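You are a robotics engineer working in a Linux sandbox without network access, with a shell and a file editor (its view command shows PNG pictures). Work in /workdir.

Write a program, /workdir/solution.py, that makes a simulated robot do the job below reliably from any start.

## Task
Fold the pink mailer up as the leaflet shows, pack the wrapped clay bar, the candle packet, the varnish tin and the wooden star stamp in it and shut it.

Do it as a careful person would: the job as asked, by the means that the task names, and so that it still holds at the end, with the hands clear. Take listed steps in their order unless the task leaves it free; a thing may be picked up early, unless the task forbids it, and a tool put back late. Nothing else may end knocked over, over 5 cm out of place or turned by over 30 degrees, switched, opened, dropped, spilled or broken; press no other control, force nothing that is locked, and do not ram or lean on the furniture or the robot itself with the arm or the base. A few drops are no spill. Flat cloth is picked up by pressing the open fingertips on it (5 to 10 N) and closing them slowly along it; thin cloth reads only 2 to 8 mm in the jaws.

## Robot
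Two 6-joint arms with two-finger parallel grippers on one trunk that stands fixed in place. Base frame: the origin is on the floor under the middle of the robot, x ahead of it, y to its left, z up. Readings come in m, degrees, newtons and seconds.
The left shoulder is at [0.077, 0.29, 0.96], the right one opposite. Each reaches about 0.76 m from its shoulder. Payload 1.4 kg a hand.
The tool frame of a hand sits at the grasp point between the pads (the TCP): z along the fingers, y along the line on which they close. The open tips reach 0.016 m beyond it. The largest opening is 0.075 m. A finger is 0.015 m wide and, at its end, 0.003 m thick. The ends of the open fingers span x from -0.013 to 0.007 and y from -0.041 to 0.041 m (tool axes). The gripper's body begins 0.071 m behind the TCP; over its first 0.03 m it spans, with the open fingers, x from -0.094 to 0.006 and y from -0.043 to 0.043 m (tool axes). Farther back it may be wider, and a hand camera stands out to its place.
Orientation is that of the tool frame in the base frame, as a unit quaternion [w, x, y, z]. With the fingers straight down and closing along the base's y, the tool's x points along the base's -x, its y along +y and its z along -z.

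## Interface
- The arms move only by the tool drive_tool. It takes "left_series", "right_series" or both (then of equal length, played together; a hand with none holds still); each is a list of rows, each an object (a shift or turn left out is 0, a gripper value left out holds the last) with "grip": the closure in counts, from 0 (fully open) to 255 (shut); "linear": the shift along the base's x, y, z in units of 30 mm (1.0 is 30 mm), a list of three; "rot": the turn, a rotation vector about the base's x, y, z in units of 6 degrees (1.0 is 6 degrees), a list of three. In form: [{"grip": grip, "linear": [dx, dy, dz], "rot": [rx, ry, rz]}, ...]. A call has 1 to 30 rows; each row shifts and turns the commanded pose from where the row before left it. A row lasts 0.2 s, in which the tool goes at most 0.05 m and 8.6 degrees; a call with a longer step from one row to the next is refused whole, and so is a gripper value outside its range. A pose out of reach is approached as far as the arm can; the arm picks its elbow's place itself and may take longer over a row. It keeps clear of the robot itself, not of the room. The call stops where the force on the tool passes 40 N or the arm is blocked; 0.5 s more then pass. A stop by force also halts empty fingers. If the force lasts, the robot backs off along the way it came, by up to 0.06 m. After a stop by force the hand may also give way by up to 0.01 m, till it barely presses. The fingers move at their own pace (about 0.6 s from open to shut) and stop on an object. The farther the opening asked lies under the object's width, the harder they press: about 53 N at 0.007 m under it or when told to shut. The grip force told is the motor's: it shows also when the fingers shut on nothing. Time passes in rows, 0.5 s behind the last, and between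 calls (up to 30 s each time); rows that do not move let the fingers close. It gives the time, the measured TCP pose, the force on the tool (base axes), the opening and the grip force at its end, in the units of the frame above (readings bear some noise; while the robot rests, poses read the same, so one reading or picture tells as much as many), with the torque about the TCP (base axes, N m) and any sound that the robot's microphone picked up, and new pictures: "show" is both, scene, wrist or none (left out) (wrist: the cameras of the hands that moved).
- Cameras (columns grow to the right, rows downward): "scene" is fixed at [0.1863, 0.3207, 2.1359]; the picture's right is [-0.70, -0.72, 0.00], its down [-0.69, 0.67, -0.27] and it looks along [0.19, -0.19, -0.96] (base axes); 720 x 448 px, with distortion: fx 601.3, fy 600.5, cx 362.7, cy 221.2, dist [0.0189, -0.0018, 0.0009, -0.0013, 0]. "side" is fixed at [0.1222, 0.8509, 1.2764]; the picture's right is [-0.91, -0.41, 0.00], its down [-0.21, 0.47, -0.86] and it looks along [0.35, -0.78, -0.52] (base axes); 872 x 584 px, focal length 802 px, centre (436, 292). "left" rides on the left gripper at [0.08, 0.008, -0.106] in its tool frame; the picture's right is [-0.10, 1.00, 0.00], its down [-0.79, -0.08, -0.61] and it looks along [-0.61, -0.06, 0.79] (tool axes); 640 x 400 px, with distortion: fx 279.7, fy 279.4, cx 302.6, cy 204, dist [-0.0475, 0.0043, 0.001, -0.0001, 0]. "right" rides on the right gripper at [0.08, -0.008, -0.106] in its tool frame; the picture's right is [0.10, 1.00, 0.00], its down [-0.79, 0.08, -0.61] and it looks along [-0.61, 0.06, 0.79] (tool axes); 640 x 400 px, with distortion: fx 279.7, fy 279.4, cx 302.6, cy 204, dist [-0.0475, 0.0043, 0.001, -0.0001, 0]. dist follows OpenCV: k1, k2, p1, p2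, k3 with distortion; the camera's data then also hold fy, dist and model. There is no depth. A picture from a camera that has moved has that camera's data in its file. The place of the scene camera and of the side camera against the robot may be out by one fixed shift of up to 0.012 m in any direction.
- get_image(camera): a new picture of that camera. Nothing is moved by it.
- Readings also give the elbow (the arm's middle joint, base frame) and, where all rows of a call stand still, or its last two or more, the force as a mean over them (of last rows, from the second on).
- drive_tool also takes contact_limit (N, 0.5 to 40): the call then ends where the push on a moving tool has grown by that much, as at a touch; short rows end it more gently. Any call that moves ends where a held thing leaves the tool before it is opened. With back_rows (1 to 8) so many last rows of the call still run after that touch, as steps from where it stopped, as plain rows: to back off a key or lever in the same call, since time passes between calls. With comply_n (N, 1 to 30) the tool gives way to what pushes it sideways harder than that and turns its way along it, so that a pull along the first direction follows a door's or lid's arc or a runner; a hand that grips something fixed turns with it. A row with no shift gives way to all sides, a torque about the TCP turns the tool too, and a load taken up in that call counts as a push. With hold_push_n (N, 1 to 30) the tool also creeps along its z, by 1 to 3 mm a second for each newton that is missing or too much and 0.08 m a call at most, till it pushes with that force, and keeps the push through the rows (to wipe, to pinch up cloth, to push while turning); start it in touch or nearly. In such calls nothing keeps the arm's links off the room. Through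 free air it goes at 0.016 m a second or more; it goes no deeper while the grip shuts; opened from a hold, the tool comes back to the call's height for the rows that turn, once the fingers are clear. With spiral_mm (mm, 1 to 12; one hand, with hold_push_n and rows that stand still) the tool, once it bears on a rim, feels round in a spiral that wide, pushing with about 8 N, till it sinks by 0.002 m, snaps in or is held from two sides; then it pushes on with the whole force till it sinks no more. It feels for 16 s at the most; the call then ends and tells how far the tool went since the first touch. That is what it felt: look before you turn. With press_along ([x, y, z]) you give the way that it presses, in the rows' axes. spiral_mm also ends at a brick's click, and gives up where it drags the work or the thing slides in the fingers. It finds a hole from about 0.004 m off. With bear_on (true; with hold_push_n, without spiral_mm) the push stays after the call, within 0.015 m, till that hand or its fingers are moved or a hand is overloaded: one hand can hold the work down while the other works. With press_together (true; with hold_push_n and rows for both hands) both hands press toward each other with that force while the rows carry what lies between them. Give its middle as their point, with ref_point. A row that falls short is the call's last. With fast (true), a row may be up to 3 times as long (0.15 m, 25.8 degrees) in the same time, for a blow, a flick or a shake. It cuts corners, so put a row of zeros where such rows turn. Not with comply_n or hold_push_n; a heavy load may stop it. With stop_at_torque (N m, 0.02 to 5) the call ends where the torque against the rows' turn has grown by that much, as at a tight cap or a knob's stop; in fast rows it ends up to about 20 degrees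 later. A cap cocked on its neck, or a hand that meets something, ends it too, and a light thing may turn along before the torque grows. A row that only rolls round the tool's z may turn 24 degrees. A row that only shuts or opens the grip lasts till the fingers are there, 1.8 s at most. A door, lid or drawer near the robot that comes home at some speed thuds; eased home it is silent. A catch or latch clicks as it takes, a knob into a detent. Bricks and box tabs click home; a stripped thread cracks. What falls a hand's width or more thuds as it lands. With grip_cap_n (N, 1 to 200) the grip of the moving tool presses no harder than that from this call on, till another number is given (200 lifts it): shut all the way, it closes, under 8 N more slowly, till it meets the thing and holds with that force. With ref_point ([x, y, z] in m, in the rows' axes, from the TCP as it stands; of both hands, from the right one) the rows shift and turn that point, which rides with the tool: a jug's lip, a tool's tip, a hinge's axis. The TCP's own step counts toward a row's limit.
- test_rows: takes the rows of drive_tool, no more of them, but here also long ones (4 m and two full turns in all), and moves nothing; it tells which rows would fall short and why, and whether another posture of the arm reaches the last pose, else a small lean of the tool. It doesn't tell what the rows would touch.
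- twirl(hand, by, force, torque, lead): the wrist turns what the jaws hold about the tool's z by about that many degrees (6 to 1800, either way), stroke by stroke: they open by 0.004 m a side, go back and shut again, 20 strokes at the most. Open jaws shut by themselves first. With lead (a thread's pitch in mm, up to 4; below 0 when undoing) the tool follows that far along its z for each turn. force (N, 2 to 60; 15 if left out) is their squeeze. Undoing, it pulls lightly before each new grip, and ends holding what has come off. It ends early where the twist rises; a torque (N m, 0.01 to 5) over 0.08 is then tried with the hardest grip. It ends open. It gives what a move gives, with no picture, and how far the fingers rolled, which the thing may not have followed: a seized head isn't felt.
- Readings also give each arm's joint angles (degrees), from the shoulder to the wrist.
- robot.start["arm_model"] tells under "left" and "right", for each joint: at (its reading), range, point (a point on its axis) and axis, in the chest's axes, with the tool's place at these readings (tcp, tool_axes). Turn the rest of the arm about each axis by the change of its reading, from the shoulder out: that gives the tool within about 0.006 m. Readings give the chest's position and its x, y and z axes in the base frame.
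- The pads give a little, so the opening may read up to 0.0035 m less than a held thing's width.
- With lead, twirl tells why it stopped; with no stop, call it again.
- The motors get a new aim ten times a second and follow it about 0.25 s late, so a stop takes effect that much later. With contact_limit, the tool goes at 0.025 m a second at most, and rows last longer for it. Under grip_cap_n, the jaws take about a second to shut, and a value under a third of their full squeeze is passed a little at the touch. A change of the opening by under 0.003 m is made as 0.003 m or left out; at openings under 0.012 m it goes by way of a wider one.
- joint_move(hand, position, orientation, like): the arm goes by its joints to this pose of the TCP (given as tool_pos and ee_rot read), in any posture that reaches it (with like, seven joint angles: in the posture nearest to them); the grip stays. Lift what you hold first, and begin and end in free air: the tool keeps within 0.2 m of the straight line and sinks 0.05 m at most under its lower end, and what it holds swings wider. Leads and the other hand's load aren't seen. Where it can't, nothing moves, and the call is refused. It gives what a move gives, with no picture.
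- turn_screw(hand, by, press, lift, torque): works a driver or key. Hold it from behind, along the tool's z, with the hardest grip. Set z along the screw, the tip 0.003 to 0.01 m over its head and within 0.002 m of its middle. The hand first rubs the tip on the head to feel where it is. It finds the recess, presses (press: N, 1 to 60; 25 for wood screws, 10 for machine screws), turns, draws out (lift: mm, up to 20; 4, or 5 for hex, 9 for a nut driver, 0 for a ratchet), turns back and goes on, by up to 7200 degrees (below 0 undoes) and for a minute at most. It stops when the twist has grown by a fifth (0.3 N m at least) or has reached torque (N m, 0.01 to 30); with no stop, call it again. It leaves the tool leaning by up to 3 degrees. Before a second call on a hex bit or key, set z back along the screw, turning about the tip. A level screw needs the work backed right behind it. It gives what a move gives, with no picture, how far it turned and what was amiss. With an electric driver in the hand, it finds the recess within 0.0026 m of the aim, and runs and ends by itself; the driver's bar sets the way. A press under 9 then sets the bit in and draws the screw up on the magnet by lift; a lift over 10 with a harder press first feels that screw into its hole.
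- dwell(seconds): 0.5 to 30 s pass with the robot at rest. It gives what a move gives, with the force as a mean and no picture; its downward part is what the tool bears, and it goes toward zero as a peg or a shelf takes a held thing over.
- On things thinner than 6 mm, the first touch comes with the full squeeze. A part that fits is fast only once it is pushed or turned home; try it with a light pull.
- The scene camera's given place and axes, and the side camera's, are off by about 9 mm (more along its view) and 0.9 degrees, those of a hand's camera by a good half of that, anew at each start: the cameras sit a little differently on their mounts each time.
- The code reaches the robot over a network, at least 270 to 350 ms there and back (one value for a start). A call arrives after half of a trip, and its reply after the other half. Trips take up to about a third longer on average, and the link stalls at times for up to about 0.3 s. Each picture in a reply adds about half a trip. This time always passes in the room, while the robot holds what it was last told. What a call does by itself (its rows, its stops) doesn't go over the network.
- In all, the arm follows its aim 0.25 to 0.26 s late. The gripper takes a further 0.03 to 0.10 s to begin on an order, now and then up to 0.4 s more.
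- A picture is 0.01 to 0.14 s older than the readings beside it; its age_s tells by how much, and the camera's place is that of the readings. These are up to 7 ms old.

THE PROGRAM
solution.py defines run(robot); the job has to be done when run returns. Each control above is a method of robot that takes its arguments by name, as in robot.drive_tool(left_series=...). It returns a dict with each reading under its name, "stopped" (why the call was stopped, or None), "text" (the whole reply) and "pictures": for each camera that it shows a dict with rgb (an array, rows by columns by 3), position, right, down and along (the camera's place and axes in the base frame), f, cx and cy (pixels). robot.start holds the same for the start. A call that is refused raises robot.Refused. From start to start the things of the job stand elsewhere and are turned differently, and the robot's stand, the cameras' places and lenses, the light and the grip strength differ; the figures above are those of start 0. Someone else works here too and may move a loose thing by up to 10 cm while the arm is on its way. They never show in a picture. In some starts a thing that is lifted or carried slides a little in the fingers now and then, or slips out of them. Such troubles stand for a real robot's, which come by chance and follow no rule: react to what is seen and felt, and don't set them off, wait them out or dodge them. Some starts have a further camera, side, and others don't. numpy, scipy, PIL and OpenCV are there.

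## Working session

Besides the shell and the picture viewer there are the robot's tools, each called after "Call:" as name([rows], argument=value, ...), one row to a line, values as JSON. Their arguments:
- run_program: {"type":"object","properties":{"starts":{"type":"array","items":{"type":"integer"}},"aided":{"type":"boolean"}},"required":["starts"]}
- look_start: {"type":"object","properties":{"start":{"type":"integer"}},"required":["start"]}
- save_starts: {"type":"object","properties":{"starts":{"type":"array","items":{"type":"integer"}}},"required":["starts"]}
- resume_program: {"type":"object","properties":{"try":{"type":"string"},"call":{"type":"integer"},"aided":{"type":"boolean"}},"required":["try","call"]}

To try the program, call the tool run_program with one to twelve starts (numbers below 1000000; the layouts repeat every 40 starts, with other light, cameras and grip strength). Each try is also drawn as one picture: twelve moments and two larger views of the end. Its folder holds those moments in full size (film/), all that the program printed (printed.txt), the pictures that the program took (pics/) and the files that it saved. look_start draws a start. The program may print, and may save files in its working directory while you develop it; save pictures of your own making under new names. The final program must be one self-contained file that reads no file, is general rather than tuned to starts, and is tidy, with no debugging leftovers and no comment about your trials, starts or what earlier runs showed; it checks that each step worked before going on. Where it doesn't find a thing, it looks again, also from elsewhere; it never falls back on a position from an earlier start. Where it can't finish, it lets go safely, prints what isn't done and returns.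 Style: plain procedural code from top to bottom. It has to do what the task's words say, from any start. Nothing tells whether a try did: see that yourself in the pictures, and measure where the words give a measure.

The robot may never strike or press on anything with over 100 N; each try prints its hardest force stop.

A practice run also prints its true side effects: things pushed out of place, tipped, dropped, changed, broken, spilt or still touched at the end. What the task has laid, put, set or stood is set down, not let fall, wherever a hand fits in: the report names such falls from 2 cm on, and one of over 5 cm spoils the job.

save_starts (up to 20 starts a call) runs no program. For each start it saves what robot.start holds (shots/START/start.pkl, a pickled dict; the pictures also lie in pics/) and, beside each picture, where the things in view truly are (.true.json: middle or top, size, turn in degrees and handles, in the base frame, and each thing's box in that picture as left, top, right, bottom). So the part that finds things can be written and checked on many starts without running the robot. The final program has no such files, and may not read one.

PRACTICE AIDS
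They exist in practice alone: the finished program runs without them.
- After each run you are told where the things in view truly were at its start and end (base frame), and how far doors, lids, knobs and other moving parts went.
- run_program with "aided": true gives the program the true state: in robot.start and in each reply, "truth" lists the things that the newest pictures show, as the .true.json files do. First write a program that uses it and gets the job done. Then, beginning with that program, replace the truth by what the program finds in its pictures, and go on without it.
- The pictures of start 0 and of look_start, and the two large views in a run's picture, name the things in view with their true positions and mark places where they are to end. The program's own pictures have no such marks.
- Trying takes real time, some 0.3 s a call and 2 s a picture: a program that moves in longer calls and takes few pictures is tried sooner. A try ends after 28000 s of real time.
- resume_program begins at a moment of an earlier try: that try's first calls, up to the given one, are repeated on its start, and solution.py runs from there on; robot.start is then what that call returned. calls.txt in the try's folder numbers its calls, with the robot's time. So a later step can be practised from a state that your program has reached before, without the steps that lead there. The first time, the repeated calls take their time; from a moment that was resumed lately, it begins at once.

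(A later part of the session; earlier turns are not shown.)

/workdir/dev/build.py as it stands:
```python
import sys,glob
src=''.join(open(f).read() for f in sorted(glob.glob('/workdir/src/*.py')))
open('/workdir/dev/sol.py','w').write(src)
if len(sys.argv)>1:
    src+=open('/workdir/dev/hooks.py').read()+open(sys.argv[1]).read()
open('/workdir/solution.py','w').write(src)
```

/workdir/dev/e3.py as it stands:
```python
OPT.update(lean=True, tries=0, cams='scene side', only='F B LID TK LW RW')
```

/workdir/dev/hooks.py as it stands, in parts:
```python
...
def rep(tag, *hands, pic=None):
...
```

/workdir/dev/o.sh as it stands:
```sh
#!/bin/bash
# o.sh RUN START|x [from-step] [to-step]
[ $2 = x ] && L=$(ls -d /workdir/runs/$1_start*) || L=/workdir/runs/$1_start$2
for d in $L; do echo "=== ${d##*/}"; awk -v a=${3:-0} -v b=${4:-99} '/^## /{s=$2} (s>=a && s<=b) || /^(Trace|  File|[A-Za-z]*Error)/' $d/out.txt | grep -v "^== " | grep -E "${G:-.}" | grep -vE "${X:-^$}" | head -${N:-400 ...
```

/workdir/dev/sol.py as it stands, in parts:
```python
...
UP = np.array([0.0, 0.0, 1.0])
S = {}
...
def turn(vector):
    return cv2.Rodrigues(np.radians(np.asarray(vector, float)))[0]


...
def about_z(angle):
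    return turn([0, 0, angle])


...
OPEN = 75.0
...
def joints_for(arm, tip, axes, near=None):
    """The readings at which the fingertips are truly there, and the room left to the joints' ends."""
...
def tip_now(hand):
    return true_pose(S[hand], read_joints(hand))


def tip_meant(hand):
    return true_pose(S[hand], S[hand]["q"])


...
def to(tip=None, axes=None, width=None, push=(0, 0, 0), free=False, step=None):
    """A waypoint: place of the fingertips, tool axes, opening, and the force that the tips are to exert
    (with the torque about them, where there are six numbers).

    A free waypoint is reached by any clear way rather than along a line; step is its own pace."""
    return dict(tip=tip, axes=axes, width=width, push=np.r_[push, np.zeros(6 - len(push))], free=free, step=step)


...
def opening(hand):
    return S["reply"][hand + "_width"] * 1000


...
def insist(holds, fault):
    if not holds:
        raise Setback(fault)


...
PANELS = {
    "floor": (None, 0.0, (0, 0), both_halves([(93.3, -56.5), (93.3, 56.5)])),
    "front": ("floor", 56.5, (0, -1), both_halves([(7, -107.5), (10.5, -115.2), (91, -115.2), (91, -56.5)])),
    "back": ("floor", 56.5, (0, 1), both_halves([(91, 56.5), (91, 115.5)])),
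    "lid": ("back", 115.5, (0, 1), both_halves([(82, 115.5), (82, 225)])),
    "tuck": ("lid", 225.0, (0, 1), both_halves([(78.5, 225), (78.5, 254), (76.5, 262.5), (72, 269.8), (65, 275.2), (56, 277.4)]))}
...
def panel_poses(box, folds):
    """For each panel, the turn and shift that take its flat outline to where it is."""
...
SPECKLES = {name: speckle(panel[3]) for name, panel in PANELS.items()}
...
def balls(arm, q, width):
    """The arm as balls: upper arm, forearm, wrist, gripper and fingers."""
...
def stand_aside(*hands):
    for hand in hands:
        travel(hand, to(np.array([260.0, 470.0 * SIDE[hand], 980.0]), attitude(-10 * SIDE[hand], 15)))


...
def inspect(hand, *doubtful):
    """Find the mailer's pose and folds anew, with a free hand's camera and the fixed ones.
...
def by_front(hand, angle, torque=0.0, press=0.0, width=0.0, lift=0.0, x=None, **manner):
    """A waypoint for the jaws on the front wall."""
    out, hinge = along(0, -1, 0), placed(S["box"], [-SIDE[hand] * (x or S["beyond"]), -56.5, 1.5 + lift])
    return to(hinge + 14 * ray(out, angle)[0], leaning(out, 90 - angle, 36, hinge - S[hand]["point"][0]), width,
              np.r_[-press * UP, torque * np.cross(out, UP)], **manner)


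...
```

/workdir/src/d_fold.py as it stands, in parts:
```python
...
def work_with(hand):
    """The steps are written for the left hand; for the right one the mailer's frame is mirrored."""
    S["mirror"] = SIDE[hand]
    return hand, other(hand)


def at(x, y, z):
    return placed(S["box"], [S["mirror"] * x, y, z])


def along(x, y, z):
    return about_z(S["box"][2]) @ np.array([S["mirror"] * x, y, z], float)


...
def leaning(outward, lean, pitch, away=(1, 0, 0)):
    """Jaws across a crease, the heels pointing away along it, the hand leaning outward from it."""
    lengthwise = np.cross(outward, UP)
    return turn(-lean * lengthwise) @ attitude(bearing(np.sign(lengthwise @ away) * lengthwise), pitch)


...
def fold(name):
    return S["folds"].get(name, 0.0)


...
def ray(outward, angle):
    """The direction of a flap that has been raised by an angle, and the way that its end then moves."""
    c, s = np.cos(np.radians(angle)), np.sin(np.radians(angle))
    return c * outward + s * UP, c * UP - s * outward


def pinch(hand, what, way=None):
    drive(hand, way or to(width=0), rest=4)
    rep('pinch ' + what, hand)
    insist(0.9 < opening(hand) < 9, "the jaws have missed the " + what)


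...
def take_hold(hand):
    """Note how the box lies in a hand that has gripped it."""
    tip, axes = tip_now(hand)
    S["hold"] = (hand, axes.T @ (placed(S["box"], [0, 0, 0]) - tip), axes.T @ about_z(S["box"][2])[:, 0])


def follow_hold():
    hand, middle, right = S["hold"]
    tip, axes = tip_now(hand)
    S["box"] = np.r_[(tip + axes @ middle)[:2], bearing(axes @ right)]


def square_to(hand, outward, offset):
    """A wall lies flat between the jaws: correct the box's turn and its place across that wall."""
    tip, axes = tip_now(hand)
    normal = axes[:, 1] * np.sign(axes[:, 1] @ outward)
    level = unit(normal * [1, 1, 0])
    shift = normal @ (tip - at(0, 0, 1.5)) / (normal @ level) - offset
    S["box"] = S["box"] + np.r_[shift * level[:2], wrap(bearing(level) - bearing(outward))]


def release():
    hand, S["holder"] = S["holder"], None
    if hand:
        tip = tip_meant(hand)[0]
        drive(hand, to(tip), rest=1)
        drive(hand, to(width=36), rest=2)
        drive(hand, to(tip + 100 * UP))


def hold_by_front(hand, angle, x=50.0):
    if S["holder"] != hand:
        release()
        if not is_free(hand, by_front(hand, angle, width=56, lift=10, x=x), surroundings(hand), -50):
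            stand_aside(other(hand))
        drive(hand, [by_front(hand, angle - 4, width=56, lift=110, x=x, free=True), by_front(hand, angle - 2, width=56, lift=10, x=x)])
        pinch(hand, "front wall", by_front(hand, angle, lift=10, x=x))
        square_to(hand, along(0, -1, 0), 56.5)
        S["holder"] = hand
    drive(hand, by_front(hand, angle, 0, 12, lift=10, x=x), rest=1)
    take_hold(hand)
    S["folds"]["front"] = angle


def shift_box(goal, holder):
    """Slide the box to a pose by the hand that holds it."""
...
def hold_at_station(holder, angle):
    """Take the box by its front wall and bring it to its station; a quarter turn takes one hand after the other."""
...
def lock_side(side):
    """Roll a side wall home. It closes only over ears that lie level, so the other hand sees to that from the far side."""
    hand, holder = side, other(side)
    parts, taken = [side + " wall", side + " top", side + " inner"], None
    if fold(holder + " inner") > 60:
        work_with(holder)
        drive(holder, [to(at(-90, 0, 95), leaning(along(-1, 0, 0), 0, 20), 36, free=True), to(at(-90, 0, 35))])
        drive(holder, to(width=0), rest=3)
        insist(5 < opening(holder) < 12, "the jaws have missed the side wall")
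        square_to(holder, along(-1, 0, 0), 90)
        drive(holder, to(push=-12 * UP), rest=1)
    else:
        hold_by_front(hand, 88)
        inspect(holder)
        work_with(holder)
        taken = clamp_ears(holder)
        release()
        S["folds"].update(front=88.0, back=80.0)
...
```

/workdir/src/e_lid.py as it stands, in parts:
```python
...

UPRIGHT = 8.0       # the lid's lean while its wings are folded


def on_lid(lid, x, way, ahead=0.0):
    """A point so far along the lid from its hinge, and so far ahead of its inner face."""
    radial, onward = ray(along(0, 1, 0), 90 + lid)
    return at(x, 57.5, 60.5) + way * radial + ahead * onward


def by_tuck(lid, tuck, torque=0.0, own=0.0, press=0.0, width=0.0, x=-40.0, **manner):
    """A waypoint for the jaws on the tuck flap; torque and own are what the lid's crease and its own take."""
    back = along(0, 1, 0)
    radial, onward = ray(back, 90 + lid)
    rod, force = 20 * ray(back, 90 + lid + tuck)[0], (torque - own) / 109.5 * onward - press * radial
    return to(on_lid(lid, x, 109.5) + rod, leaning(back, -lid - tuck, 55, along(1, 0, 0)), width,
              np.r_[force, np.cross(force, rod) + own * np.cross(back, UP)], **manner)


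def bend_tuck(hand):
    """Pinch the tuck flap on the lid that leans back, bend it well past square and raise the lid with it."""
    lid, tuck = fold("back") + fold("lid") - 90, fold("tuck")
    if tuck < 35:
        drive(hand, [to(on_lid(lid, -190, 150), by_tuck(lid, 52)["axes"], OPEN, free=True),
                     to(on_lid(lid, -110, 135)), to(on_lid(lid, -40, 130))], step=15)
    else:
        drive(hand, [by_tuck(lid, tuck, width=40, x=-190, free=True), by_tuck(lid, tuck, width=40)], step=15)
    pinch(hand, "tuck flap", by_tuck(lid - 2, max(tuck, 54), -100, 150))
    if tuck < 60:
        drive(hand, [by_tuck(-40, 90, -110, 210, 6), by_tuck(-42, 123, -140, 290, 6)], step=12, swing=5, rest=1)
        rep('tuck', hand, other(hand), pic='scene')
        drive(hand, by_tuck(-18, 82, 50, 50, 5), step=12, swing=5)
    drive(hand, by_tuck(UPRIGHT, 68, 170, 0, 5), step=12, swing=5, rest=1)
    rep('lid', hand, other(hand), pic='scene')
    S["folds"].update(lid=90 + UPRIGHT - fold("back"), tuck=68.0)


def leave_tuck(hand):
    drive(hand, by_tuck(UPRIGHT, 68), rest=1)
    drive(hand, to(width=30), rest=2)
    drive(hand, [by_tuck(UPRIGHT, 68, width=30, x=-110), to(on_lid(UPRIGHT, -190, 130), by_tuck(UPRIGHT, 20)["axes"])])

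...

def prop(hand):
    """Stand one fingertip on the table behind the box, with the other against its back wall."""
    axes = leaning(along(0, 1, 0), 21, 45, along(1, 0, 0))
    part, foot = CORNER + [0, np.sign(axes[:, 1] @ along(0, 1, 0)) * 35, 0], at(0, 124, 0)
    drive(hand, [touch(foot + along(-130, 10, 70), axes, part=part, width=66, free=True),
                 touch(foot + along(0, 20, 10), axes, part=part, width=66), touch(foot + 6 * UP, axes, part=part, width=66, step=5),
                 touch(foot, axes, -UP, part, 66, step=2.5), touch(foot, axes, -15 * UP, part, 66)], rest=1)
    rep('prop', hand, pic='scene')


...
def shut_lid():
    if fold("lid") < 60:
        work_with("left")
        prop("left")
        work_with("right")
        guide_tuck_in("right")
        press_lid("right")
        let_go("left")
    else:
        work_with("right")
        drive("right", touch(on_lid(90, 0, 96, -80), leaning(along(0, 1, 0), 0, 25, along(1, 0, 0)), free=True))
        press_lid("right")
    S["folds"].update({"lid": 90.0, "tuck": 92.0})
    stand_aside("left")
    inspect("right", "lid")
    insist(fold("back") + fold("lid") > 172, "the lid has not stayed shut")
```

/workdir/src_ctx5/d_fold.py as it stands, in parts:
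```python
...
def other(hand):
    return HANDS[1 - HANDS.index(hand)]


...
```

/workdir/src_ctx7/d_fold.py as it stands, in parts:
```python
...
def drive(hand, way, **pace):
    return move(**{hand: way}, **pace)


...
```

View /workdir/tmp/m.png

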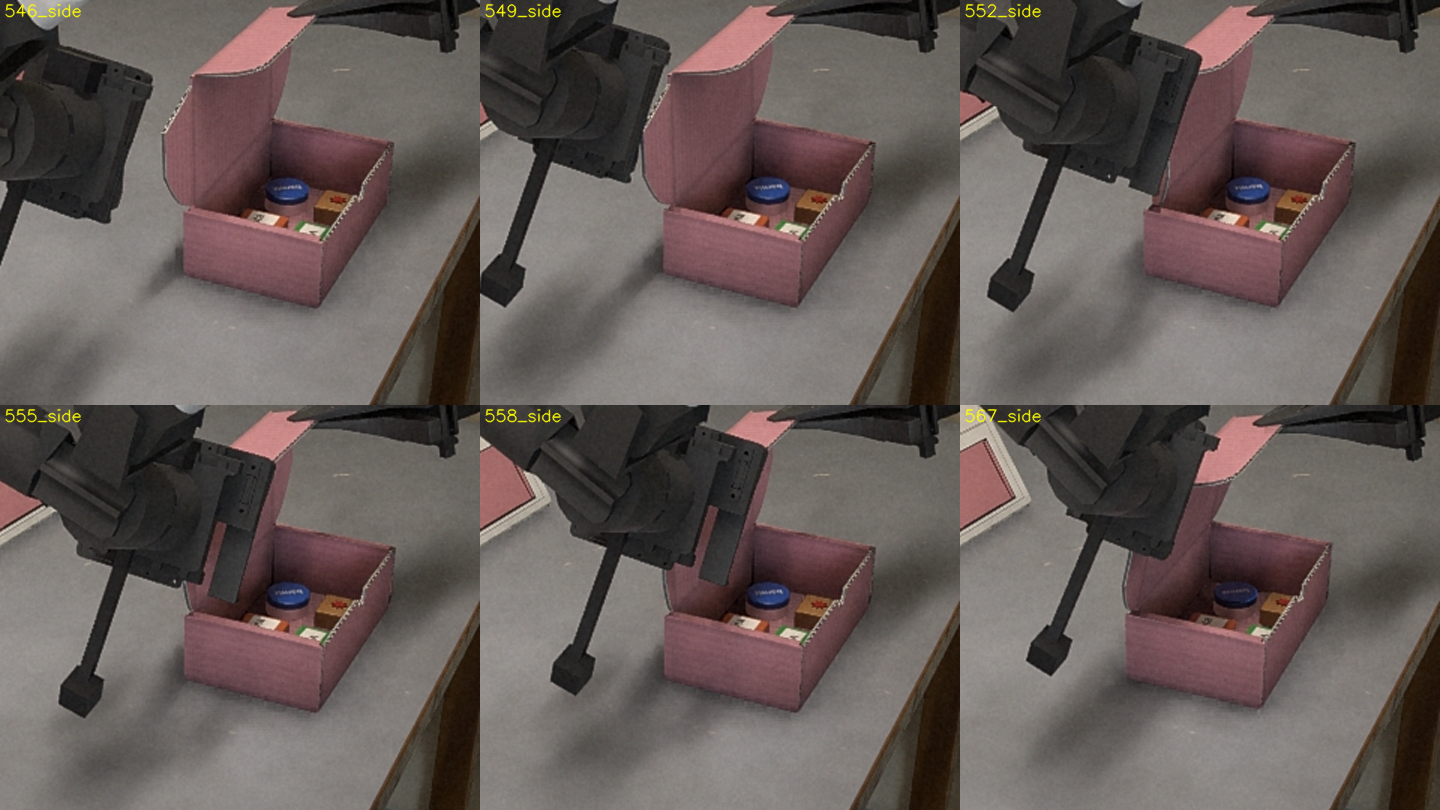

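```bash
cd /workdir && python3 - <<'E'
p='src/e_lid.py'; s=open(p).read()
a=s.index('UPRIGHT = 8.0'); b=s.index('def prop(hand)')
new='''UPRIGHT = 8.0       # the lid's lean while its wings are folded


def lid_lean():
    return fold("back") + fold("lid") - 90


def on_lid(lid, x, way, ahead=0.0):
    """A point so far along the lid from its hinge, and so far ahead of its inner face."""
    radial, onward = ray(along(0, 1, 0), 90 + lid)
    return at(x, 57.5, 60.5) + way * radial + ahead * onward


def by_tuck(lid, tuck, torque=0.0, own=0.0, press=0.0, width=0.0, x=-40.0, reach=20.0, **manner):
    """A waypoint for the jaws on the tuck flap; torque and own are what the lid's crease and its own take."""
    back = along(0, 1, 0)
    radial, onward = ray(back, 90 + lid)
    rod, force = reach * ray(back, 90 + lid + tuck)[0], (torque - own) / 109.5 * onward - press * radial
    return to(on_lid(lid, x, 109.5) + rod, leaning(back, -lid - tuck, 55, along(1, 0, 0)), width,
              np.r_[force, np.cross(force, rod) + own * np.cross(back, UP)], **manner)


def bend_tuck(hand):
    """Pinch the tuck flap on the lid that leans back, bend it well past square and raise the lid with it."""
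    lid, tuck = lid_lean(), fold("tuck")
    if tuck < 35:
        drive(hand, [to(on_lid(lid, -190, 150), by_tuck(lid, 52)["axes"], OPEN, free=True),
                     to(on_lid(lid, -110, 135)), to(on_lid(lid, -40, 130))], step=15)
    else:
        drive(hand, [by_tuck(lid, tuck, width=40, x=-190, reach=32, free=True), by_tuck(lid, tuck, width=40, reach=32)], step=15)
    pinch(hand, "tuck flap", by_tuck(lid - 2, 54, -100, 150) if tuck < 35 else to(width=0))
    if tuck < 60:
        drive(hand, [by_tuck(-40, 90, -110, 210, 6), by_tuck(-42, 123, -140, 290, 6)], step=12, swing=5, rest=1)
        rep('tuck', hand, other(hand), pic='scene')
        drive(hand, by_tuck(-18, 82, 50, 50, 5, reach=28), step=12, swing=5)
    drive(hand, by_tuck(UPRIGHT, 68, 170, 0, 5, reach=34), step=12, swing=5, rest=1)
    rep('lid', hand, other(hand), pic='scene')
    S["folds"].update(lid=90 + UPRIGHT - fold("back"), tuck=68.0)


def leave_tuck(hand):
    tip = tip_now(hand)[0]
    drive(hand, to(), rest=1)
    drive(hand, to(width=30), rest=2)
    drive(hand, [to(tip + along(-70, 0, 0)), to(tip + along(-150, 15, 15), by_tuck(UPRIGHT, 20)["axes"])])


def by_wing(beyond, ahead, width=70.0, push=(0, 0), **manner):
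    """A waypoint for the leading finger's pad, so far beyond the wing's crease and so far ahead of the lid."""
    out, back, lid = along(-1, 0, 0), along(0, 1, 0), lid_lean()
    return to(on_lid(lid, -82 - beyond, 55, ahead - width / 2), leaning(back, -lid, 64, -out), width,
              push[0] * out + push[1] * ray(back, 90 + lid)[1], **manner)


def fold_wing(hand):
    """Push the left wing round with one finger and squeeze it against the lid, which the hand then holds."""
    drive(hand, [by_wing(100, -22, 20, free=True), by_wing(24, -22, 20)])
    rep('behind', hand, other(hand), pic='scene')
    for way in ([by_wing(25, -2, 30, (0, 1)), by_wing(23, 13, 44, (-1.2, 1.8))], [by_wing(15, 23, 60, (-2.5, 1.5))], [by_wing(1, 27, 60, (-3.8, 0))],
                [by_wing(-11, 25, 56, (-3.8, -1))], [by_wing(-19, 20, 32, (-2.5, 0))]):
        drive(hand, way, step=6, rest=1)
        rep('wing', hand, other(hand), pic='scene')
    drive(hand, by_wing(-19, 3, 0), rest=3)
    rep('crimp', hand, other(hand), pic='scene')
    insist(3 < opening(hand) < 10, "the " + hand + " wing has slipped off the finger")
    drive(hand, to(push=np.r_[-6 * UP, 150 * np.cross(along(0, 1, 0), UP)]), rest=1)
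    S["folds"][hand + " wing"] = 100.0


def leave_wing(hand):
    drive(hand, to())
    drive(hand, [by_wing(-19, 20, 36), by_wing(-6, 36, 56), by_wing(25, 36, 56), by_wing(100, 30, 56)], step=12)


def fold_lid_flaps():
    """The tuck flap comes first, as the folded wings would stop it; one hand always holds the lid for the other."""
    hand, helper = work_with("right")
    hold_at_station(helper, 89)
    inspect(hand)
    bend_tuck(hand)
    follow_hold()
    release()
    inspect(helper, "lid")
    work_with(helper)
    fold_wing(helper)
    work_with(hand)
    leave_tuck(hand)
    square_to(helper, along(0, 1, 0), on_lid(lid_lean(), 0, 55, 1.5))
    take_hold(helper)
    rep('left tuck', hand, helper, pic='scene')
    fold_wing(hand)
    leave_wing(hand)
    work_with(helper)
    follow_hold()
    shift_box(S["station"] + [-5, 0, 17], helper)
    rep('shifted', hand, helper, pic='scene')
    leave_wing(helper)
    S["folds"]["lid"] = -4.0
    stand_aside(helper)
    inspect(hand, "lid", "tuck", "left wing", "right wing")
    insist(fold("tuck") > 50 and min(fold("left wing"), fold("right wing")) > 75, "the lid's flaps have not stayed folded")


'''
s=s[:a]+new+s[b:]
s=s.replace('insist(fold("back") + fold("lid") > 172,','insist(lid_lean() > 82,')
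open(p,'w').write(s)
p='src/d_fold.py'; s=open(p).read()
s=s.replace('''def square_to(hand, outward, offset):
    """A wall lies flat between the jaws: correct the box's turn and its place across that wall."""''','''def square_to(hand, outward, middle):
    """A panel lies flat between the jaws: correct the box's turn, and its place so that the panel's middle fits."""''')
s=s.replace('shift = normal @ (tip - at(0, 0, 1.5)) / (normal @ level) - offset','shift = normal @ (tip - middle) / (normal @ level)')
s=s.replace('square_to(hand, along(0, -1, 0), 56.5)','square_to(hand, along(0, -1, 0), at(0, -56.5, 1.5))')
s=s.replace('square_to(holder, along(-1, 0, 0), 90)','square_to(holder, along(-1, 0, 0), at(-90, 0, 1.5))')
open(p,'w').write(s)
E
python3 dev/build.py dev/e3.py
```

```text
(no output)
```

Call:
resume_program(try="074_start0", call=462, aided=true)

```text
start 0: the program ran to its end; ended at 1059 s after 50 calls; force stops 0; side effects: kit box flap is still touched; kit box left dust is still touched; picture: runs/079_start0/film.png
truly, at the start (base frame, m): pink mailer middle [0.428, 0.015, 0.741], turned -51.0 degrees; wrapped clay bar middle [0.538, 0.466, 0.749], turned -46.0 degrees; pink mailer inside top [0.432, 0.018, 0.743], turned -51.0 degrees; candle packet middle [0.451, 0.301, 0.749], turned -18.0 degrees; varnish tin middle [0.582, -0.219, 0.749], turned -3.0 degrees; wooden star stamp middle [0.405, -0.34, 0.749], turned -125.0 degrees; pink mailer left wall top middle [0.33, 0.136, 0.741], turned to 0.0 degrees (shut 90.0, open 0.0); pink mailer left inner wall middle [0.309, 0.161, 0.741], turned to 0.0 degrees (shut 90.0, open 0.0); pink mailer left outer wall middle [0.351, 0.111, 0.741], turned to -0.0 degrees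 (shut 90.0, open 0.0); pink mailer left front ear middle [0.29, 0.051, 0.741], turned to -0.0 degrees (shut 90.0, open 0.0); pink mailer left back ear middle [0.421, 0.158, 0.741], turned to 0.0 degrees (shut 90.0, open 0.0); pink mailer front wall middle [0.362, -0.039, 0.741], turned to 0.0 degrees (shut 90.0, open 0.0); pink mailer back wall middle [0.495, 0.07, 0.741], turned to -0.0 degrees (shut 90.0, open 0.0); pink mailer left lid wing middle [0.495, 0.204, 0.741], turned to 0.0 degrees (shut 90.0, open 0.0); pink mailer right front ear middle [0.436, -0.127, 0.741], turned to -0.0 degrees (shut 90.0, open 0.0); pink mailer lid middle [0.56, 0.123, 0.741], turned to -0.0 degrees (shut 90.0, open 0.0)
truly, at the end (base frame, m): pink mailer middle [0.466, 0.011, 0.742], turned -88.0 degrees; wrapped clay bar middle [0.46, 0.049, 0.752], turned -88.0 degrees; pink mailer inside top [0.47, 0.011, 0.743], turned -88.0 degrees; candle packet middle [0.425, 0.051, 0.752], turned 92.0 degrees; varnish tin middle [0.468, -0.028, 0.753], turned 27.0 degrees; wooden star stamp middle [0.43, -0.028, 0.753], turned -88.0 degrees; pink mailer left lid wing middle [0.479, 0.115, 0.839], turned to 11.0 degrees (shut 90.0, open 0.0); pink mailer tuck flap middle [0.424, 0.01, 0.89], turned to 28.9 degrees (shut 90.0, open 0.0); pink mailer left wall top middle [0.463, 0.101, 0.8], turned to 94.9 degrees (shut 90.0, open 0.0); pink mailer lid middle [0.485, 0.012, 0.841], turned to 42.8 degrees (shut 90.0, open 0.0); pink mailer left back ear middle [0.495, 0.102, 0.77], turned to 89.5 degrees (shut 90.0, open 0.0); pink mailer left inner wall middle [0.463, 0.098, 0.771], turned to 85.4 degrees (shut 90.0, open 0.0); pink mailer left outer wall middle [0.463, 0.105, 0.771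], turned to 89.6 degrees (shut 90.0, open 0.0); pink mailer right lid wing middle [0.489, -0.091, 0.843], turned to -4.0 degrees (shut 90.0, open 0.0); pink mailer left front ear middle [0.431, 0.1, 0.77], turned to 89.5 degrees (shut 90.0, open 0.0); pink mailer right wall top middle [0.469, -0.079, 0.802], turned to 83.6 degrees (shut 90.0, open 0.0)
truly, parts that move: pink mailer left wall top turns from 90 (shut) to 0 (open) degrees: 0 at the start, 0 to 95 on the way, 94.9 at the end; pink mailer left inner wall turns from 90 (shut) to 0 (open) degrees: 0 at the start, 0 to 91.9 on the way, 85.4 at the end; pink mailer left outer wall turns from 90 (shut) to 0 (open) degrees: -0 at the start, -0 to 89.6 on the way, 89.6 at the end; pink mailer left front ear turns from 90 (shut) to 0 (open) degrees: -0 at the start, -0 to 89.5 on the way, 89.5 at the end; pink mailer left back ear turns from 90 (shut) to 0 (open) degrees: 0 at the start, 0 to 89.5 on the way, 89.5 at the end; pink mailer front wall turns from 90 (shut) to 0 (open) degrees: 0 at the start, 0 to 90 on the way, 89.4 at the end; pink mailer back wall turns from 90 (shut) to 0 (open) degrees: -0 at the start, -0 to 91.3 on the way, 89.9 at the end; pink mailer left lid wing turns from 90 (shut) to 0 (open) degrees: 0 at the start, 0 to 14.3 on the way, 11 at the end
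```

```bash
cd /workdir && W=230 dev/o.sh 079 0
```

```text
=== 079_start0
restored /workdir/runs/074_start0/ck_15_984.0.pkl
## 15 fold_lid_flaps
[465] pinch front wall |l [-50 -58 24] e[0 -1 -1] F[-1 0 2] w2.2 | 
[472] inspect v32 err[1.4 -2.1 0.2] LBE-11 RT-12 RI-7 || [423.8 2.3 -90.3] F=89 B=89 LBE=90 LO=90 LT=88 LI=92 RO=90 RT=84 RI=95
[475] pinch tuck flap |r [43 117 170] e[3 6 0] F[-1 3 -2] w2.2 | 
[478] tuck |r [41 110 137] e[1 -1 -7] F[-2 1 -6] w2.2 |l [-53 -58 22] e[-3 0 -3] F[0 -1 -9] w2.2 | dM[3 -1 -1] F=89 B=91 LID=-47 TK=128
[482] lid |r [43 8 172] e[3 -1 -6] F[-3 2 -6] w2.2 |l [-53 -58 22] e[-3 0 -3] F[0 -1 -9] w2.2 | dM[2 0 0] F=89 B=91 LID=9 TK=66
[488] inspect v33 err[0.5 1.5 0.4] RBE-7 RT-13 RI-8 || [457.8 6.1 -89.3] F=89 LID=36 TK=37 LO=90 LT=87 RBE=90 RO=90 RT=84 RI=96
[492] behind |l [-107 46 121] e[-1 -4 -3] F[3 4 -3] w19.8 |r [48 -35 154] e[1 -10 -23] F[1 0 -5] w2.2 | dM[-2 0 0] LID=36 TK=37
[495] wing |l [-110 39 116] e[-5 7 6] F[4 0 -4] w43.2 |r [47 -36 153] e[0 -11 -25] F[0 1 -5] w2.2 | dM[-1 -1 -1] LID=39 TK=34 LW=12
[498] wing |l [-105 42 121] e[-8 11 12] F[8 2 -6] w60.1 |r [47 -38 151] e[0 -13 -27] F[-1 2 -6] w2.2 | dM[0 -2 -1] LID=40 TK=31 LW=14
[501] wing |l [-86 44 129] e[-3 16 22] F[8 2 -5] w60.1 |r [47 -38 149] e[0 -14 -28] F[-1 2 -6] w2.2 | dM[0 -3 -1] LID=42 TK=30 LW=13 RW=-4
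[504] wing |l [-79 46 129] e[-8 18 23] F[10 4 -6] w55.8 |r [48 -38 148] e[1 -14 -29] F[-2 4 -6] w2.2 | dM[-1 -2 -1] LID=42 TK=30 LW=13 RW=-4
[507] wing |l [-72 42 122] e[-9 20 19] F[8 2 -6] w31.3 |r [49 -37 148] e[2 -12 -29] F[-3 4 -6] w2.2 | dM[-4 -5 -1] LID=43 TK=29 LW=13 RW=-4
[510] crimp |l [-64 33 112] e[-1 10 9] F[0 -1 -2] w0.0 |r [49 -38 148] e[2 -13 -29] F[-4 5 -6] w2.2 | dM[-4 -5 -1] B=90 LID=43 TK=29 LW=11 RW=-4
Setback: the left wing has slipped off the finger
 at fold_lid_flaps:1868>fold_wing:1848
[512] setback |l [-64 33 112] e[-1 10 9] F[0 -1 -2] w0.0 |r [49 -38 148] e[2 -13 -29] F[-4 5 -6] w2.2 | dM[-4 -5 -1] B=90 LID=43 TK=29 LW=11 RW=-4
stopped early
```

```bash
cd /workdir && python3 dev/build.py && cat > tmp/ck.py <<'E'
import sys, pickle, glob
sys.path.insert(0, '/workdir/dev')
from sol import *
import sol
np.set_printoptions(precision=1, suppress=True, linewidth=200)
def load(run, start, step):
    f = glob.glob(f'/workdir/runs/{run}_start{start}/ck_{step:02d}_*.pkl')[0]
    keep, d = pickle.load(open(f, 'rb')); S.clear(); S.update(keep); return d
def gap(hand, way, names=None):
    q, room = joints_for(S[hand], way['tip'], way['axes'])
    b = balls(S[hand], q, way['width'] if way['width'] is not None else 0)
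    poses = panel_poses(S['box'], S['folds'])
    out = {}
    for n in names or PANELS:
        pts = SPECKLES[n] @ poses[n][0].T + poses[n][1]
        d = cdist(b[:, :3], pts).min(1) - b[:, 3]
        out[n] = (round(d.min()), int(d.argmin()))
    return round(room), out
E
cat > tmp/a.py <<'E'
from ck import *
load('074', 0, 15); work_with('right'); S['box'] = S['station'].copy()
S['folds'].update(back=90, lid=9, tuck=66)
for x in (50, 65):
  for ang, lift, back in ((89,10,0),(89,30,0),(89,60,0),(89,110,0),(80,10,0),(75,25,0),(72,60,10),(72,100,25)):
    w = by_front('left', ang, width=36, lift=lift, x=x); w['tip'] = w['tip'] + along(0,-back,0)
    print(x, ang, lift, gap('left', w, ['tuck','lid','left wing','front','left top']))
E
cd tmp && python3 a.py
```

```text
50 89 10 (45, {'tuck': (10, 17), 'lid': (34, 17), 'left wing': (41, 17), 'front': (10, 48), 'left top': (4, 37)})
50 89 30 (46, {'tuck': (2, 27), 'lid': (51, 17), 'left wing': (53, 30), 'front': (10, 46), 'left top': (16, 36)})
50 89 60 (48, {'tuck': (5, 30), 'lid': (53, 30), 'left wing': (53, 33), 'front': (19, 45), 'left top': (34, 34)})
50 89 110 (54, {'tuck': (16, 41), 'lid': (60, 39), 'left wing': (62, 38), 'front': (66, 45), 'left top': (72, 34)})
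50 80 10 (35, {'tuck': (25, 17), 'lid': (63, 17), 'left wing': (68, 17), 'front': (14, 36), 'left top': (4, 37)})
50 75 25 (31, {'tuck': (37, 27), 'lid': (83, 30), 'left wing': (81, 33), 'front': (14, 35), 'left top': (15, 36)})
50 72 60 (28, {'tuck': (50, 30), 'lid': (94, 39), 'left wing': (94, 39), 'front': (22, 34), 'left top': (37, 34)})
50 72 100 (30, {'tuck': (59, 38), 'lid': (105, 38), 'left wing': (106, 37), 'front': (60, 34), 'left top': (69, 34)})
65 89 10 (43, {'tuck': (15, 27), 'lid': (36, 17), 'left wing': (42, 17), 'front': (10, 48), 'left top': (-2, 37)})
65 89 30 (44, {'tuck': (3, 27), 'lid': (52, 17), 'left wing': (53, 30), 'front': (9, 46), 'left top': (6, 35)})
65 89 60 (47, {'tuck': (10, 44), 'lid': (53, 30), 'left wing': (55, 33), 'front': (19, 45), 'left top': (22, 34)})
65 89 110 (52, {'tuck': (16, 41), 'lid': (62, 38), 'left wing': (64, 38), 'front': (66, 45), 'left top': (67, 34)})
65 80 10 (33, {'tuck': (31, 27), 'lid': (64, 17), 'left wing': (69, 17), 'front': (14, 37), 'left top': (-2, 37)})
65 75 25 (29, {'tuck': (37, 27), 'lid': (83, 30), 'left wing': (81, 33), 'front': (14, 35), 'left top': (5, 36)})
65 72 60 (27, {'tuck': (54, 30), 'lid': (96, 39), 'left wing': (94, 39), 'front': (22, 34), 'left top': (26, 34)})
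65 72 100 (28, {'tuck': (63, 41), 'lid': (105, 37), 'left wing': (106, 37), 'front': (60, 34), 'left top': (63, 34)})
```

```bash
cd /workdir && python3 - <<'E'
p='src/d_fold.py'; s=open(p).read()
s=s.replace('''def release():
    hand, S["holder"] = S["holder"], None
    if hand:
        tip = tip_meant(hand)[0]
        drive(hand, to(tip), rest=1)
        drive(hand, to(width=36), rest=2)
        drive(hand, to(tip + 100 * UP))
''','''def release(lean=0.0):
    """Take the holding hand off the front wall; it leans away by so much as it rises."""
    hand, S["holder"] = S["holder"], None
    if hand:
        tip, axes = tip_meant(hand)
        drive(hand, to(tip), rest=1)
        drive(hand, to(width=38), rest=2)
        drive(hand, [to(tip + 14 * UP, turn(lean * about_z(S["box"][2])[:, 0]) @ axes), to(tip + 100 * UP)])
''')
open(p,'w').write(s)
p='src/e_lid.py'; s=open(p).read()
s=s.replace('    release()\n    inspect(helper, "lid")','    release(15)\n    inspect(helper, "lid")').replace('UPRIGHT = 8.0 ','UPRIGHT = 5.0 ')
open(p,'w').write(s)
E
python3 dev/build.py dev/e3.py
```

```text
(no output)
```

Call:
resume_program(try="074_start0", call=462, aided=true)

```text
start 0: the program ran to its end; ended at 1059 s after 50 calls; force stops 0; side effects: kit box flap is still touched; kit box lid is still touched; kit box left dust is still touched; picture: runs/080_start0/film.png
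truly, at the start (base frame, m): pink mailer middle [0.428, 0.015, 0.741], turned -51.0 degrees; wrapped clay bar middle [0.538, 0.466, 0.749], turned -46.0 degrees; pink mailer inside top [0.432, 0.018, 0.743], turned -51.0 degrees; candle packet middle [0.451, 0.301, 0.749], turned -18.0 degrees; varnish tin middle [0.582, -0.219, 0.749], turned -3.0 degrees; wooden star stamp middle [0.405, -0.34, 0.749], turned -125.0 degrees; pink mailer left wall top middle [0.33, 0.136, 0.741], turned to 0.0 degrees (shut 90.0, open 0.0); pink mailer left inner wall middle [0.309, 0.161, 0.741], turned to 0.0 degrees (shut 90.0, open 0.0); pink mailer left outer wall middle [0.351, 0.111, 0.741], turned to -0.0 degrees (shut 90.0, open 0.0); pink mailer left front ear middle [0.29, 0.051, 0.741], turned to -0.0 degrees (shut 90.0, open 0.0); pink mailer left back ear middle [0.421, 0.158, 0.741], turned to 0.0 degrees (shut 90.0, open 0.0); pink mailer front wall middle [0.362, -0.039, 0.741], turned to 0.0 degrees (shut 90.0, open 0.0); pink mailer back wall middle [0.495, 0.07, 0.741], turned to -0.0 degrees (shut 90.0, open 0.0); pink mailer left lid wing middle [0.495, 0.204, 0.741], turned to 0.0 degrees (shut 90.0, open 0.0); pink mailer right front ear middle [0.436, -0.127, 0.741], turned to -0.0 degrees (shut 90.0, open 0.0); pink mailer lid middle [0.56, 0.123, 0.741], turned to -0.0 degrees (shut 90.0, open 0.0)
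truly, at the end (base frame, m): pink mailer middle [0.424, 0.008, 0.741], turned -90.0 degrees; wrapped clay bar middle [0.445, 0.04, 0.752], turned -89.0 degrees; pink mailer inside top [0.428, 0.008, 0.743], turned -90.0 degrees; candle packet middle [0.403, 0.041, 0.752], turned 86.0 degrees; varnish tin middle [0.446, -0.036, 0.752], turned 34.0 degrees; wooden star stamp middle [0.398, -0.036, 0.752], turned -90.0 degrees; pink mailer left lid wing middle [0.469, 0.111, 0.856], turned to 15.5 degrees (shut 90.0, open 0.0); pink mailer tuck flap middle [0.446, 0.009, 0.917], turned to 69.1 degrees (shut 90.0, open 0.0); pink mailer lid middle [0.475, 0.009, 0.855], turned to 2.9 degrees (shut 90.0, open 0.0); pink mailer right lid wing middle [0.475, -0.095, 0.856], turned to 0.1 degrees (shut 90.0, open 0.0); pink mailer left wall top middle [0.423, 0.099, 0.801], turned to 87.5 degrees (shut 90.0, open 0.0); pink mailer left back ear middle [0.454, 0.099, 0.769], turned to 89.5 degrees (shut 90.0, open 0.0); pink mailer left inner wall middle [0.423, 0.095, 0.772], turned to 91.8 degrees (shut 90.0, open 0.0); pink mailer left outer wall middle [0.423, 0.102, 0.771], turned to 89.5 degrees (shut 90.0, open 0.0); pink mailer back wall middle [0.48, 0.009, 0.771], turned to 91.3 degrees (shut 90.0, open 0.0); pink mailer right wall top middle [0.424, -0.082, 0.801], turned to 83.7 degrees (shut 90.0, open 0.0)
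truly, parts that move: pink mailer left wall top turns from 90 (shut) to 0 (open) degrees: 0 at the start, 0 to 87.8 on the way, 87.5 at the end; pink mailer left inner wall turns from 90 (shut) to 0 (open) degrees: 0 at the start, 0 to 91.8 on the way, 91.8 at the end; pink mailer left outer wall turns from 90 (shut) to 0 (open) degrees: -0 at the start, -0 to 89.5 on the way, 89.5 at the end; pink mailer left front ear turns from 90 (shut) to 0 (open) degrees: -0 at the start, -0 to -0 on the way, -0 at the end; pink mailer left back ear turns from 90 (shut) to 0 (open) degrees: 0 at the start, 0 to 89.5 on the way, 89.5 at the end; pink mailer front wall turns from 90 (shut) to 0 (open) degrees: 0 at the start, 0 to 90 on the way, 89.3 at the end; pink mailer back wall turns from 90 (shut) to 0 (open) degrees: -0 at the start, -0 to 91.3 on the way, 91.3 at the end; pink mailer left lid wing turns from 90 (shut) to 0 (open) degrees: 0 at the start, 0 to 32.9 on the way, 15.5 at the end
```

```bash
cd /workdir && W=230 dev/o.sh 080 0
```

```text
=== 080_start0
restored /workdir/runs/074_start0/ck_15_984.0.pkl
## 15 fold_lid_flaps
[465] pinch front wall |l [-50 -58 24] e[0 -1 -1] F[-1 0 3] w2.2 | 
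[472] inspect v32 err[1.8 -2.7 0.1] RT-12 RI-7 || [423.8 2.3 -90.3] F=89 B=89 LO=90 LT=88 LI=92 RO=90 RT=84 RI=95
[475] pinch tuck flap |r [43 118 171] e[3 7 1] F[-2 3 -3] w2.2 | 
[478] tuck |r [40 110 133] e[0 -1 -12] F[-2 1 -6] w2.2 |l [-54 -59 22] e[-3 -1 -3] F[0 -1 -9] w2.2 | dM[3 1 0] F=89 B=90 LID=-51 TK=131
[482] lid |r [43 15 176] e[3 -1 -4] F[-4 3 -6] w2.2 |l [-54 -59 22] e[-3 -1 -3] F[0 -1 -8] w2.2 | dM[3 2 0] F=89 B=91 TK=69
[488] inspect v33 err[0.3 -0.6 -0.4] RBE-9 RT-16 RI-8 || [423.8 2.3 -90.3] LID=3 TK=69 LO=90 LT=88 RBE=90 RO=90 RT=84 RI=96
[492] behind |l [-108 81 116] e[-2 -5 -1] F[2 2 -2] w20.2 |r [45 16 176] e[3 -2 -4] F[-2 1 -6] w2.2 | dM[1 0 0] LID=3 TK=69
[495] wing |l [-107 67 116] e[-2 4 0] F[3 -2 -2] w43.9 |r [44 14 176] e[2 -3 -4] F[-2 2 -6] w2.2 | dM[1 1 0] B=91 LID=3 TK=68 LW=18
[498] wing |l [-106 69 117] e[-9 9 1] F[6 -2 -3] w59.8 |r [44 13 176] e[2 -4 -4] F[-4 3 -7] w2.2 | dM[2 2 -1] B=91 LID=3 TK=68 LW=25
[501] wing |l [-94 75 120] e[-11 19 4] F[7 -2 -3] w59.8 |r [44 13 176] e[2 -4 -4] F[-3 2 -6] w2.2 | dM[2 2 0] B=91 LID=3 TK=69 LW=29
[504] wing |l [-83 77 122] e[-12 20 7] F[9 0 -4] w55.4 |r [44 14 176] e[2 -3 -4] F[-3 3 -7] w2.2 | dM[1 2 0] B=91 LID=3 TK=69 LW=33
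[507] wing |l [-73 74 123] e[-10 24 8] F[7 -2 -4] w32.0 |r [45 14 176] e[3 -4 -4] F[-4 3 -7] w2.2 | dM[1 2 0] B=91 LID=3 TK=69 LW=21
[510] crimp |l [-64 61 118] e[-1 11 3] F[0 -2 -1] w0.0 |r [45 14 175] e[3 -4 -4] F[-3 2 -6] w2.2 | dM[0 2 0] B=91 LID=3 TK=69 LW=16
Setback: the left wing has slipped off the finger
 at fold_lid_flaps:1869>fold_wing:1849
[512] setback |l [-64 61 118] e[-1 11 3] F[0 -2 -1] w0.0 |r [45 14 175] e[3 -4 -4] F[-3 2 -6] w2.2 | dM[0 2 0] B=91 LID=3 TK=69 LW=16
stopped early
```

```bash
cd /workdir && G="\] (ear|nudge)" W=150 dev/o.sh 074 x 7 8 | sed -E 's/ w0.0 \| dM\[[^]]*\]//; s/ (LID|RO|LO|RI|RT|LT|LI)=-?[0-9]+//g'
```

```text
=== 074_start0
[172] ear |r [54 -48 29] e[-3 -7 0] F[-1 -2 -2] RFE=172 F=81 B=64
[178] ear |r [56 56 39] e[-1 15 10] F[-4 5 -7] RBE=142 F=81 B=49 RFE=93
[205] ear |l [-55 -48 29] e[2 -6 0] F[1 -2 -3] LFE=172 RFE=91 F=81 RBE=75
[211] ear |l [-55 55 41] e[2 14 12] F[4 5 -8] LBE=143 RFE=91 F=81 B=50 LFE=93
[216] nudge |l [-82 67 29] e[-6 2 -1] F[4 -3 -2] t1 LBE=76 RFE=91 F=82 LFE=93 RBE=88 B=92
=== 074_start1
[178] ear |l [-55 -50 31] e[2 -9 1] F[1 -2 -2] LFE=172 F=80 B=64
[184] ear |l [-55 57 42] e[2 16 13] F[2 3 -4] LBE=145 F=81 B=48 LFE=93
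[211] ear |r [55 -47 30] e[-2 -5 0] F[-2 -2 -3] RFE=172 LFE=93 F=81 LBE=77
[217] ear |r [57 56 41] e[0 15 11] F[-5 6 -8] RBE=140 LFE=93 F=81 B=50 RFE=93
[222] nudge |r [81 68 30] e[5 3 0] F[-4 -3 -1] t2 RBE=74 LFE=93 F=83 RFE=93 LBE=88 B=92
=== 074_start12
[170] ear |l [-55 -49 31] e[2 -7 2] F[2 -2 -4] LFE=172 RFE=-4 F=81 B=65
[176] ear |l [-57 54 39] e[0 13 9] F[6 7 -9] LBE=141 RFE=-3 F=81 B=52 LFE=93
[203] ear |r [54 -48 29] e[-3 -7 -1] F[-1 -2 -3] RFE=172 LFE=88 F=81 LBE=75
[209] ear |r [55 55 40] e[-2 14 11] F[-4 5 -6] RBE=144 LFE=88 F=81 B=49 RFE=93
[214] nudge |r [81 65 29] e[5 0 0] F[-4 -2 -1] t1 RBE=76 LFE=88 F=83 LBE=88 RFE=93 B=92
=== 074_start13
[177] ear |r [53 -48 30] e[-4 -7 1] F[-1 -2 -3] RFE=172 LFE=-4 F=81 B=64
[183] ear |r [56 56 39] e[-1 15 9] F[-4 4 -6] RBE=140 LFE=-4 F=81 B=50 RFE=93
[210] ear |l [-55 -48 30] e[2 -7 0] F[1 -2 -2] LFE=172 RFE=93 F=81 RBE=74
[216] ear |l [-55 55 41] e[2 14 12] F[3 4 -6] LBE=142 RFE=93 F=81 B=51 LFE=94
[221] nudge |l [-82 68 31] e[-6 3 1] F[3 -3 -1] t1 LBE=75 RFE=93 F=82 LFE=94 RBE=88 B=92
=== 074_start22
[178] ear |l [-52 -49 33] e[5 -8 3] F[1 -1 -3] LFE=172 RFE=-3 F=81 B=64
[184] ear |l [-58 56 40] e[-1 14 11] F[6 6 -8] LBE=140 RFE=-3 F=81 B=50 LFE=92
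[242] ear |r [55 -50 30] e[-2 -9 0] F[-1 -2 -2] RFE=172 LFE=92 F=80 LBE=74
[248] ear |r [56 55 42] e[-1 14 12] F[-3 4 -6] RBE=144 LFE=92 F=80 B=49 RFE=93
[253] nudge |r [81 63 29] e[5 -2 -1] F[-4 -1 0] t1 RBE=77 LFE=92 F=81 RFE=93 B=91 LBE=87
=== 074_start35
[187] ear |r [56 -50 30] e[-1 -8 0] F[-2 -2 -3] RFE=172 LFE=-5 F=81 B=66
[193] ear |r [56 53 42] e[-1 12 12] F[-5 6 -9] RBE=143 LFE=-5 F=81 B=50 RFE=93
[220] ear |l [-54 -48 30] e[3 -6 0] F[2 -2 -3] LFE=172 RFE=87 F=81 RBE=76
[226] ear |l [-57 56 40] e[0 14 10] F[5 6 -8] LBE=142 RFE=87 F=81 B=50 LFE=93
[231] nudge |l [-81 66 30] e[-5 1 0] F[4 -2 -1] t2 LBE=76 RFE=87 F=83 LFE=93 RBE=88 B=92
=== 074_start5
[162] ear |l [-54 -50 31] e[3 -8 1] F[2 -2 -3] LFE=172 RFE=-4 F=80 B=66
[168] ear |l [-56 56 40] e[2 15 11] F[5 6 -10] LBE=145 RFE=-4 F=80 B=48 LFE=93
[195] ear |r [53 -46 32] e[-4 -5 3] F[-2 -2 -4] RFE=172 LFE=87 F=81 LBE=78
[201] ear |r [55 57 42] e[-2 16 12] F[-5 6 -9] RBE=142 LFE=87 F=81 B=50 RFE=94
[206] nudge |r [82 67 29] e[6 2 -1] F[-4 -2 -1] t1 RBE=76 LFE=87 F=82 RFE=94 LBE=88 B=92
=== 074_start9
[164] ear |r [55 -49 30] e[-2 -8 0] F[-1 -2 -2] RFE=172 F=81 RBE=-3 B=66
[170] ear |r [56 54 39] e[-1 13 10] F[-3 4 -7] RBE=144 F=81 B=48 RFE=94
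[197] ear |l [-54 -46 32] e[3 -4 3] F[2 -2 -4] LFE=172 RFE=93 F=80 RBE=77 LBE=-3
[203] ear |l [-56 59 45] e[1 18 15] F[5 6 -9] RFE=93 LBE=29 F=80 B=68 LFE=94
[208] nudge |l [-81 68 30] e[-5 3 0] F[3 -3 0] t1 LBE=33 RFE=93 F=82 LFE=94 RBE=88 B=92
```

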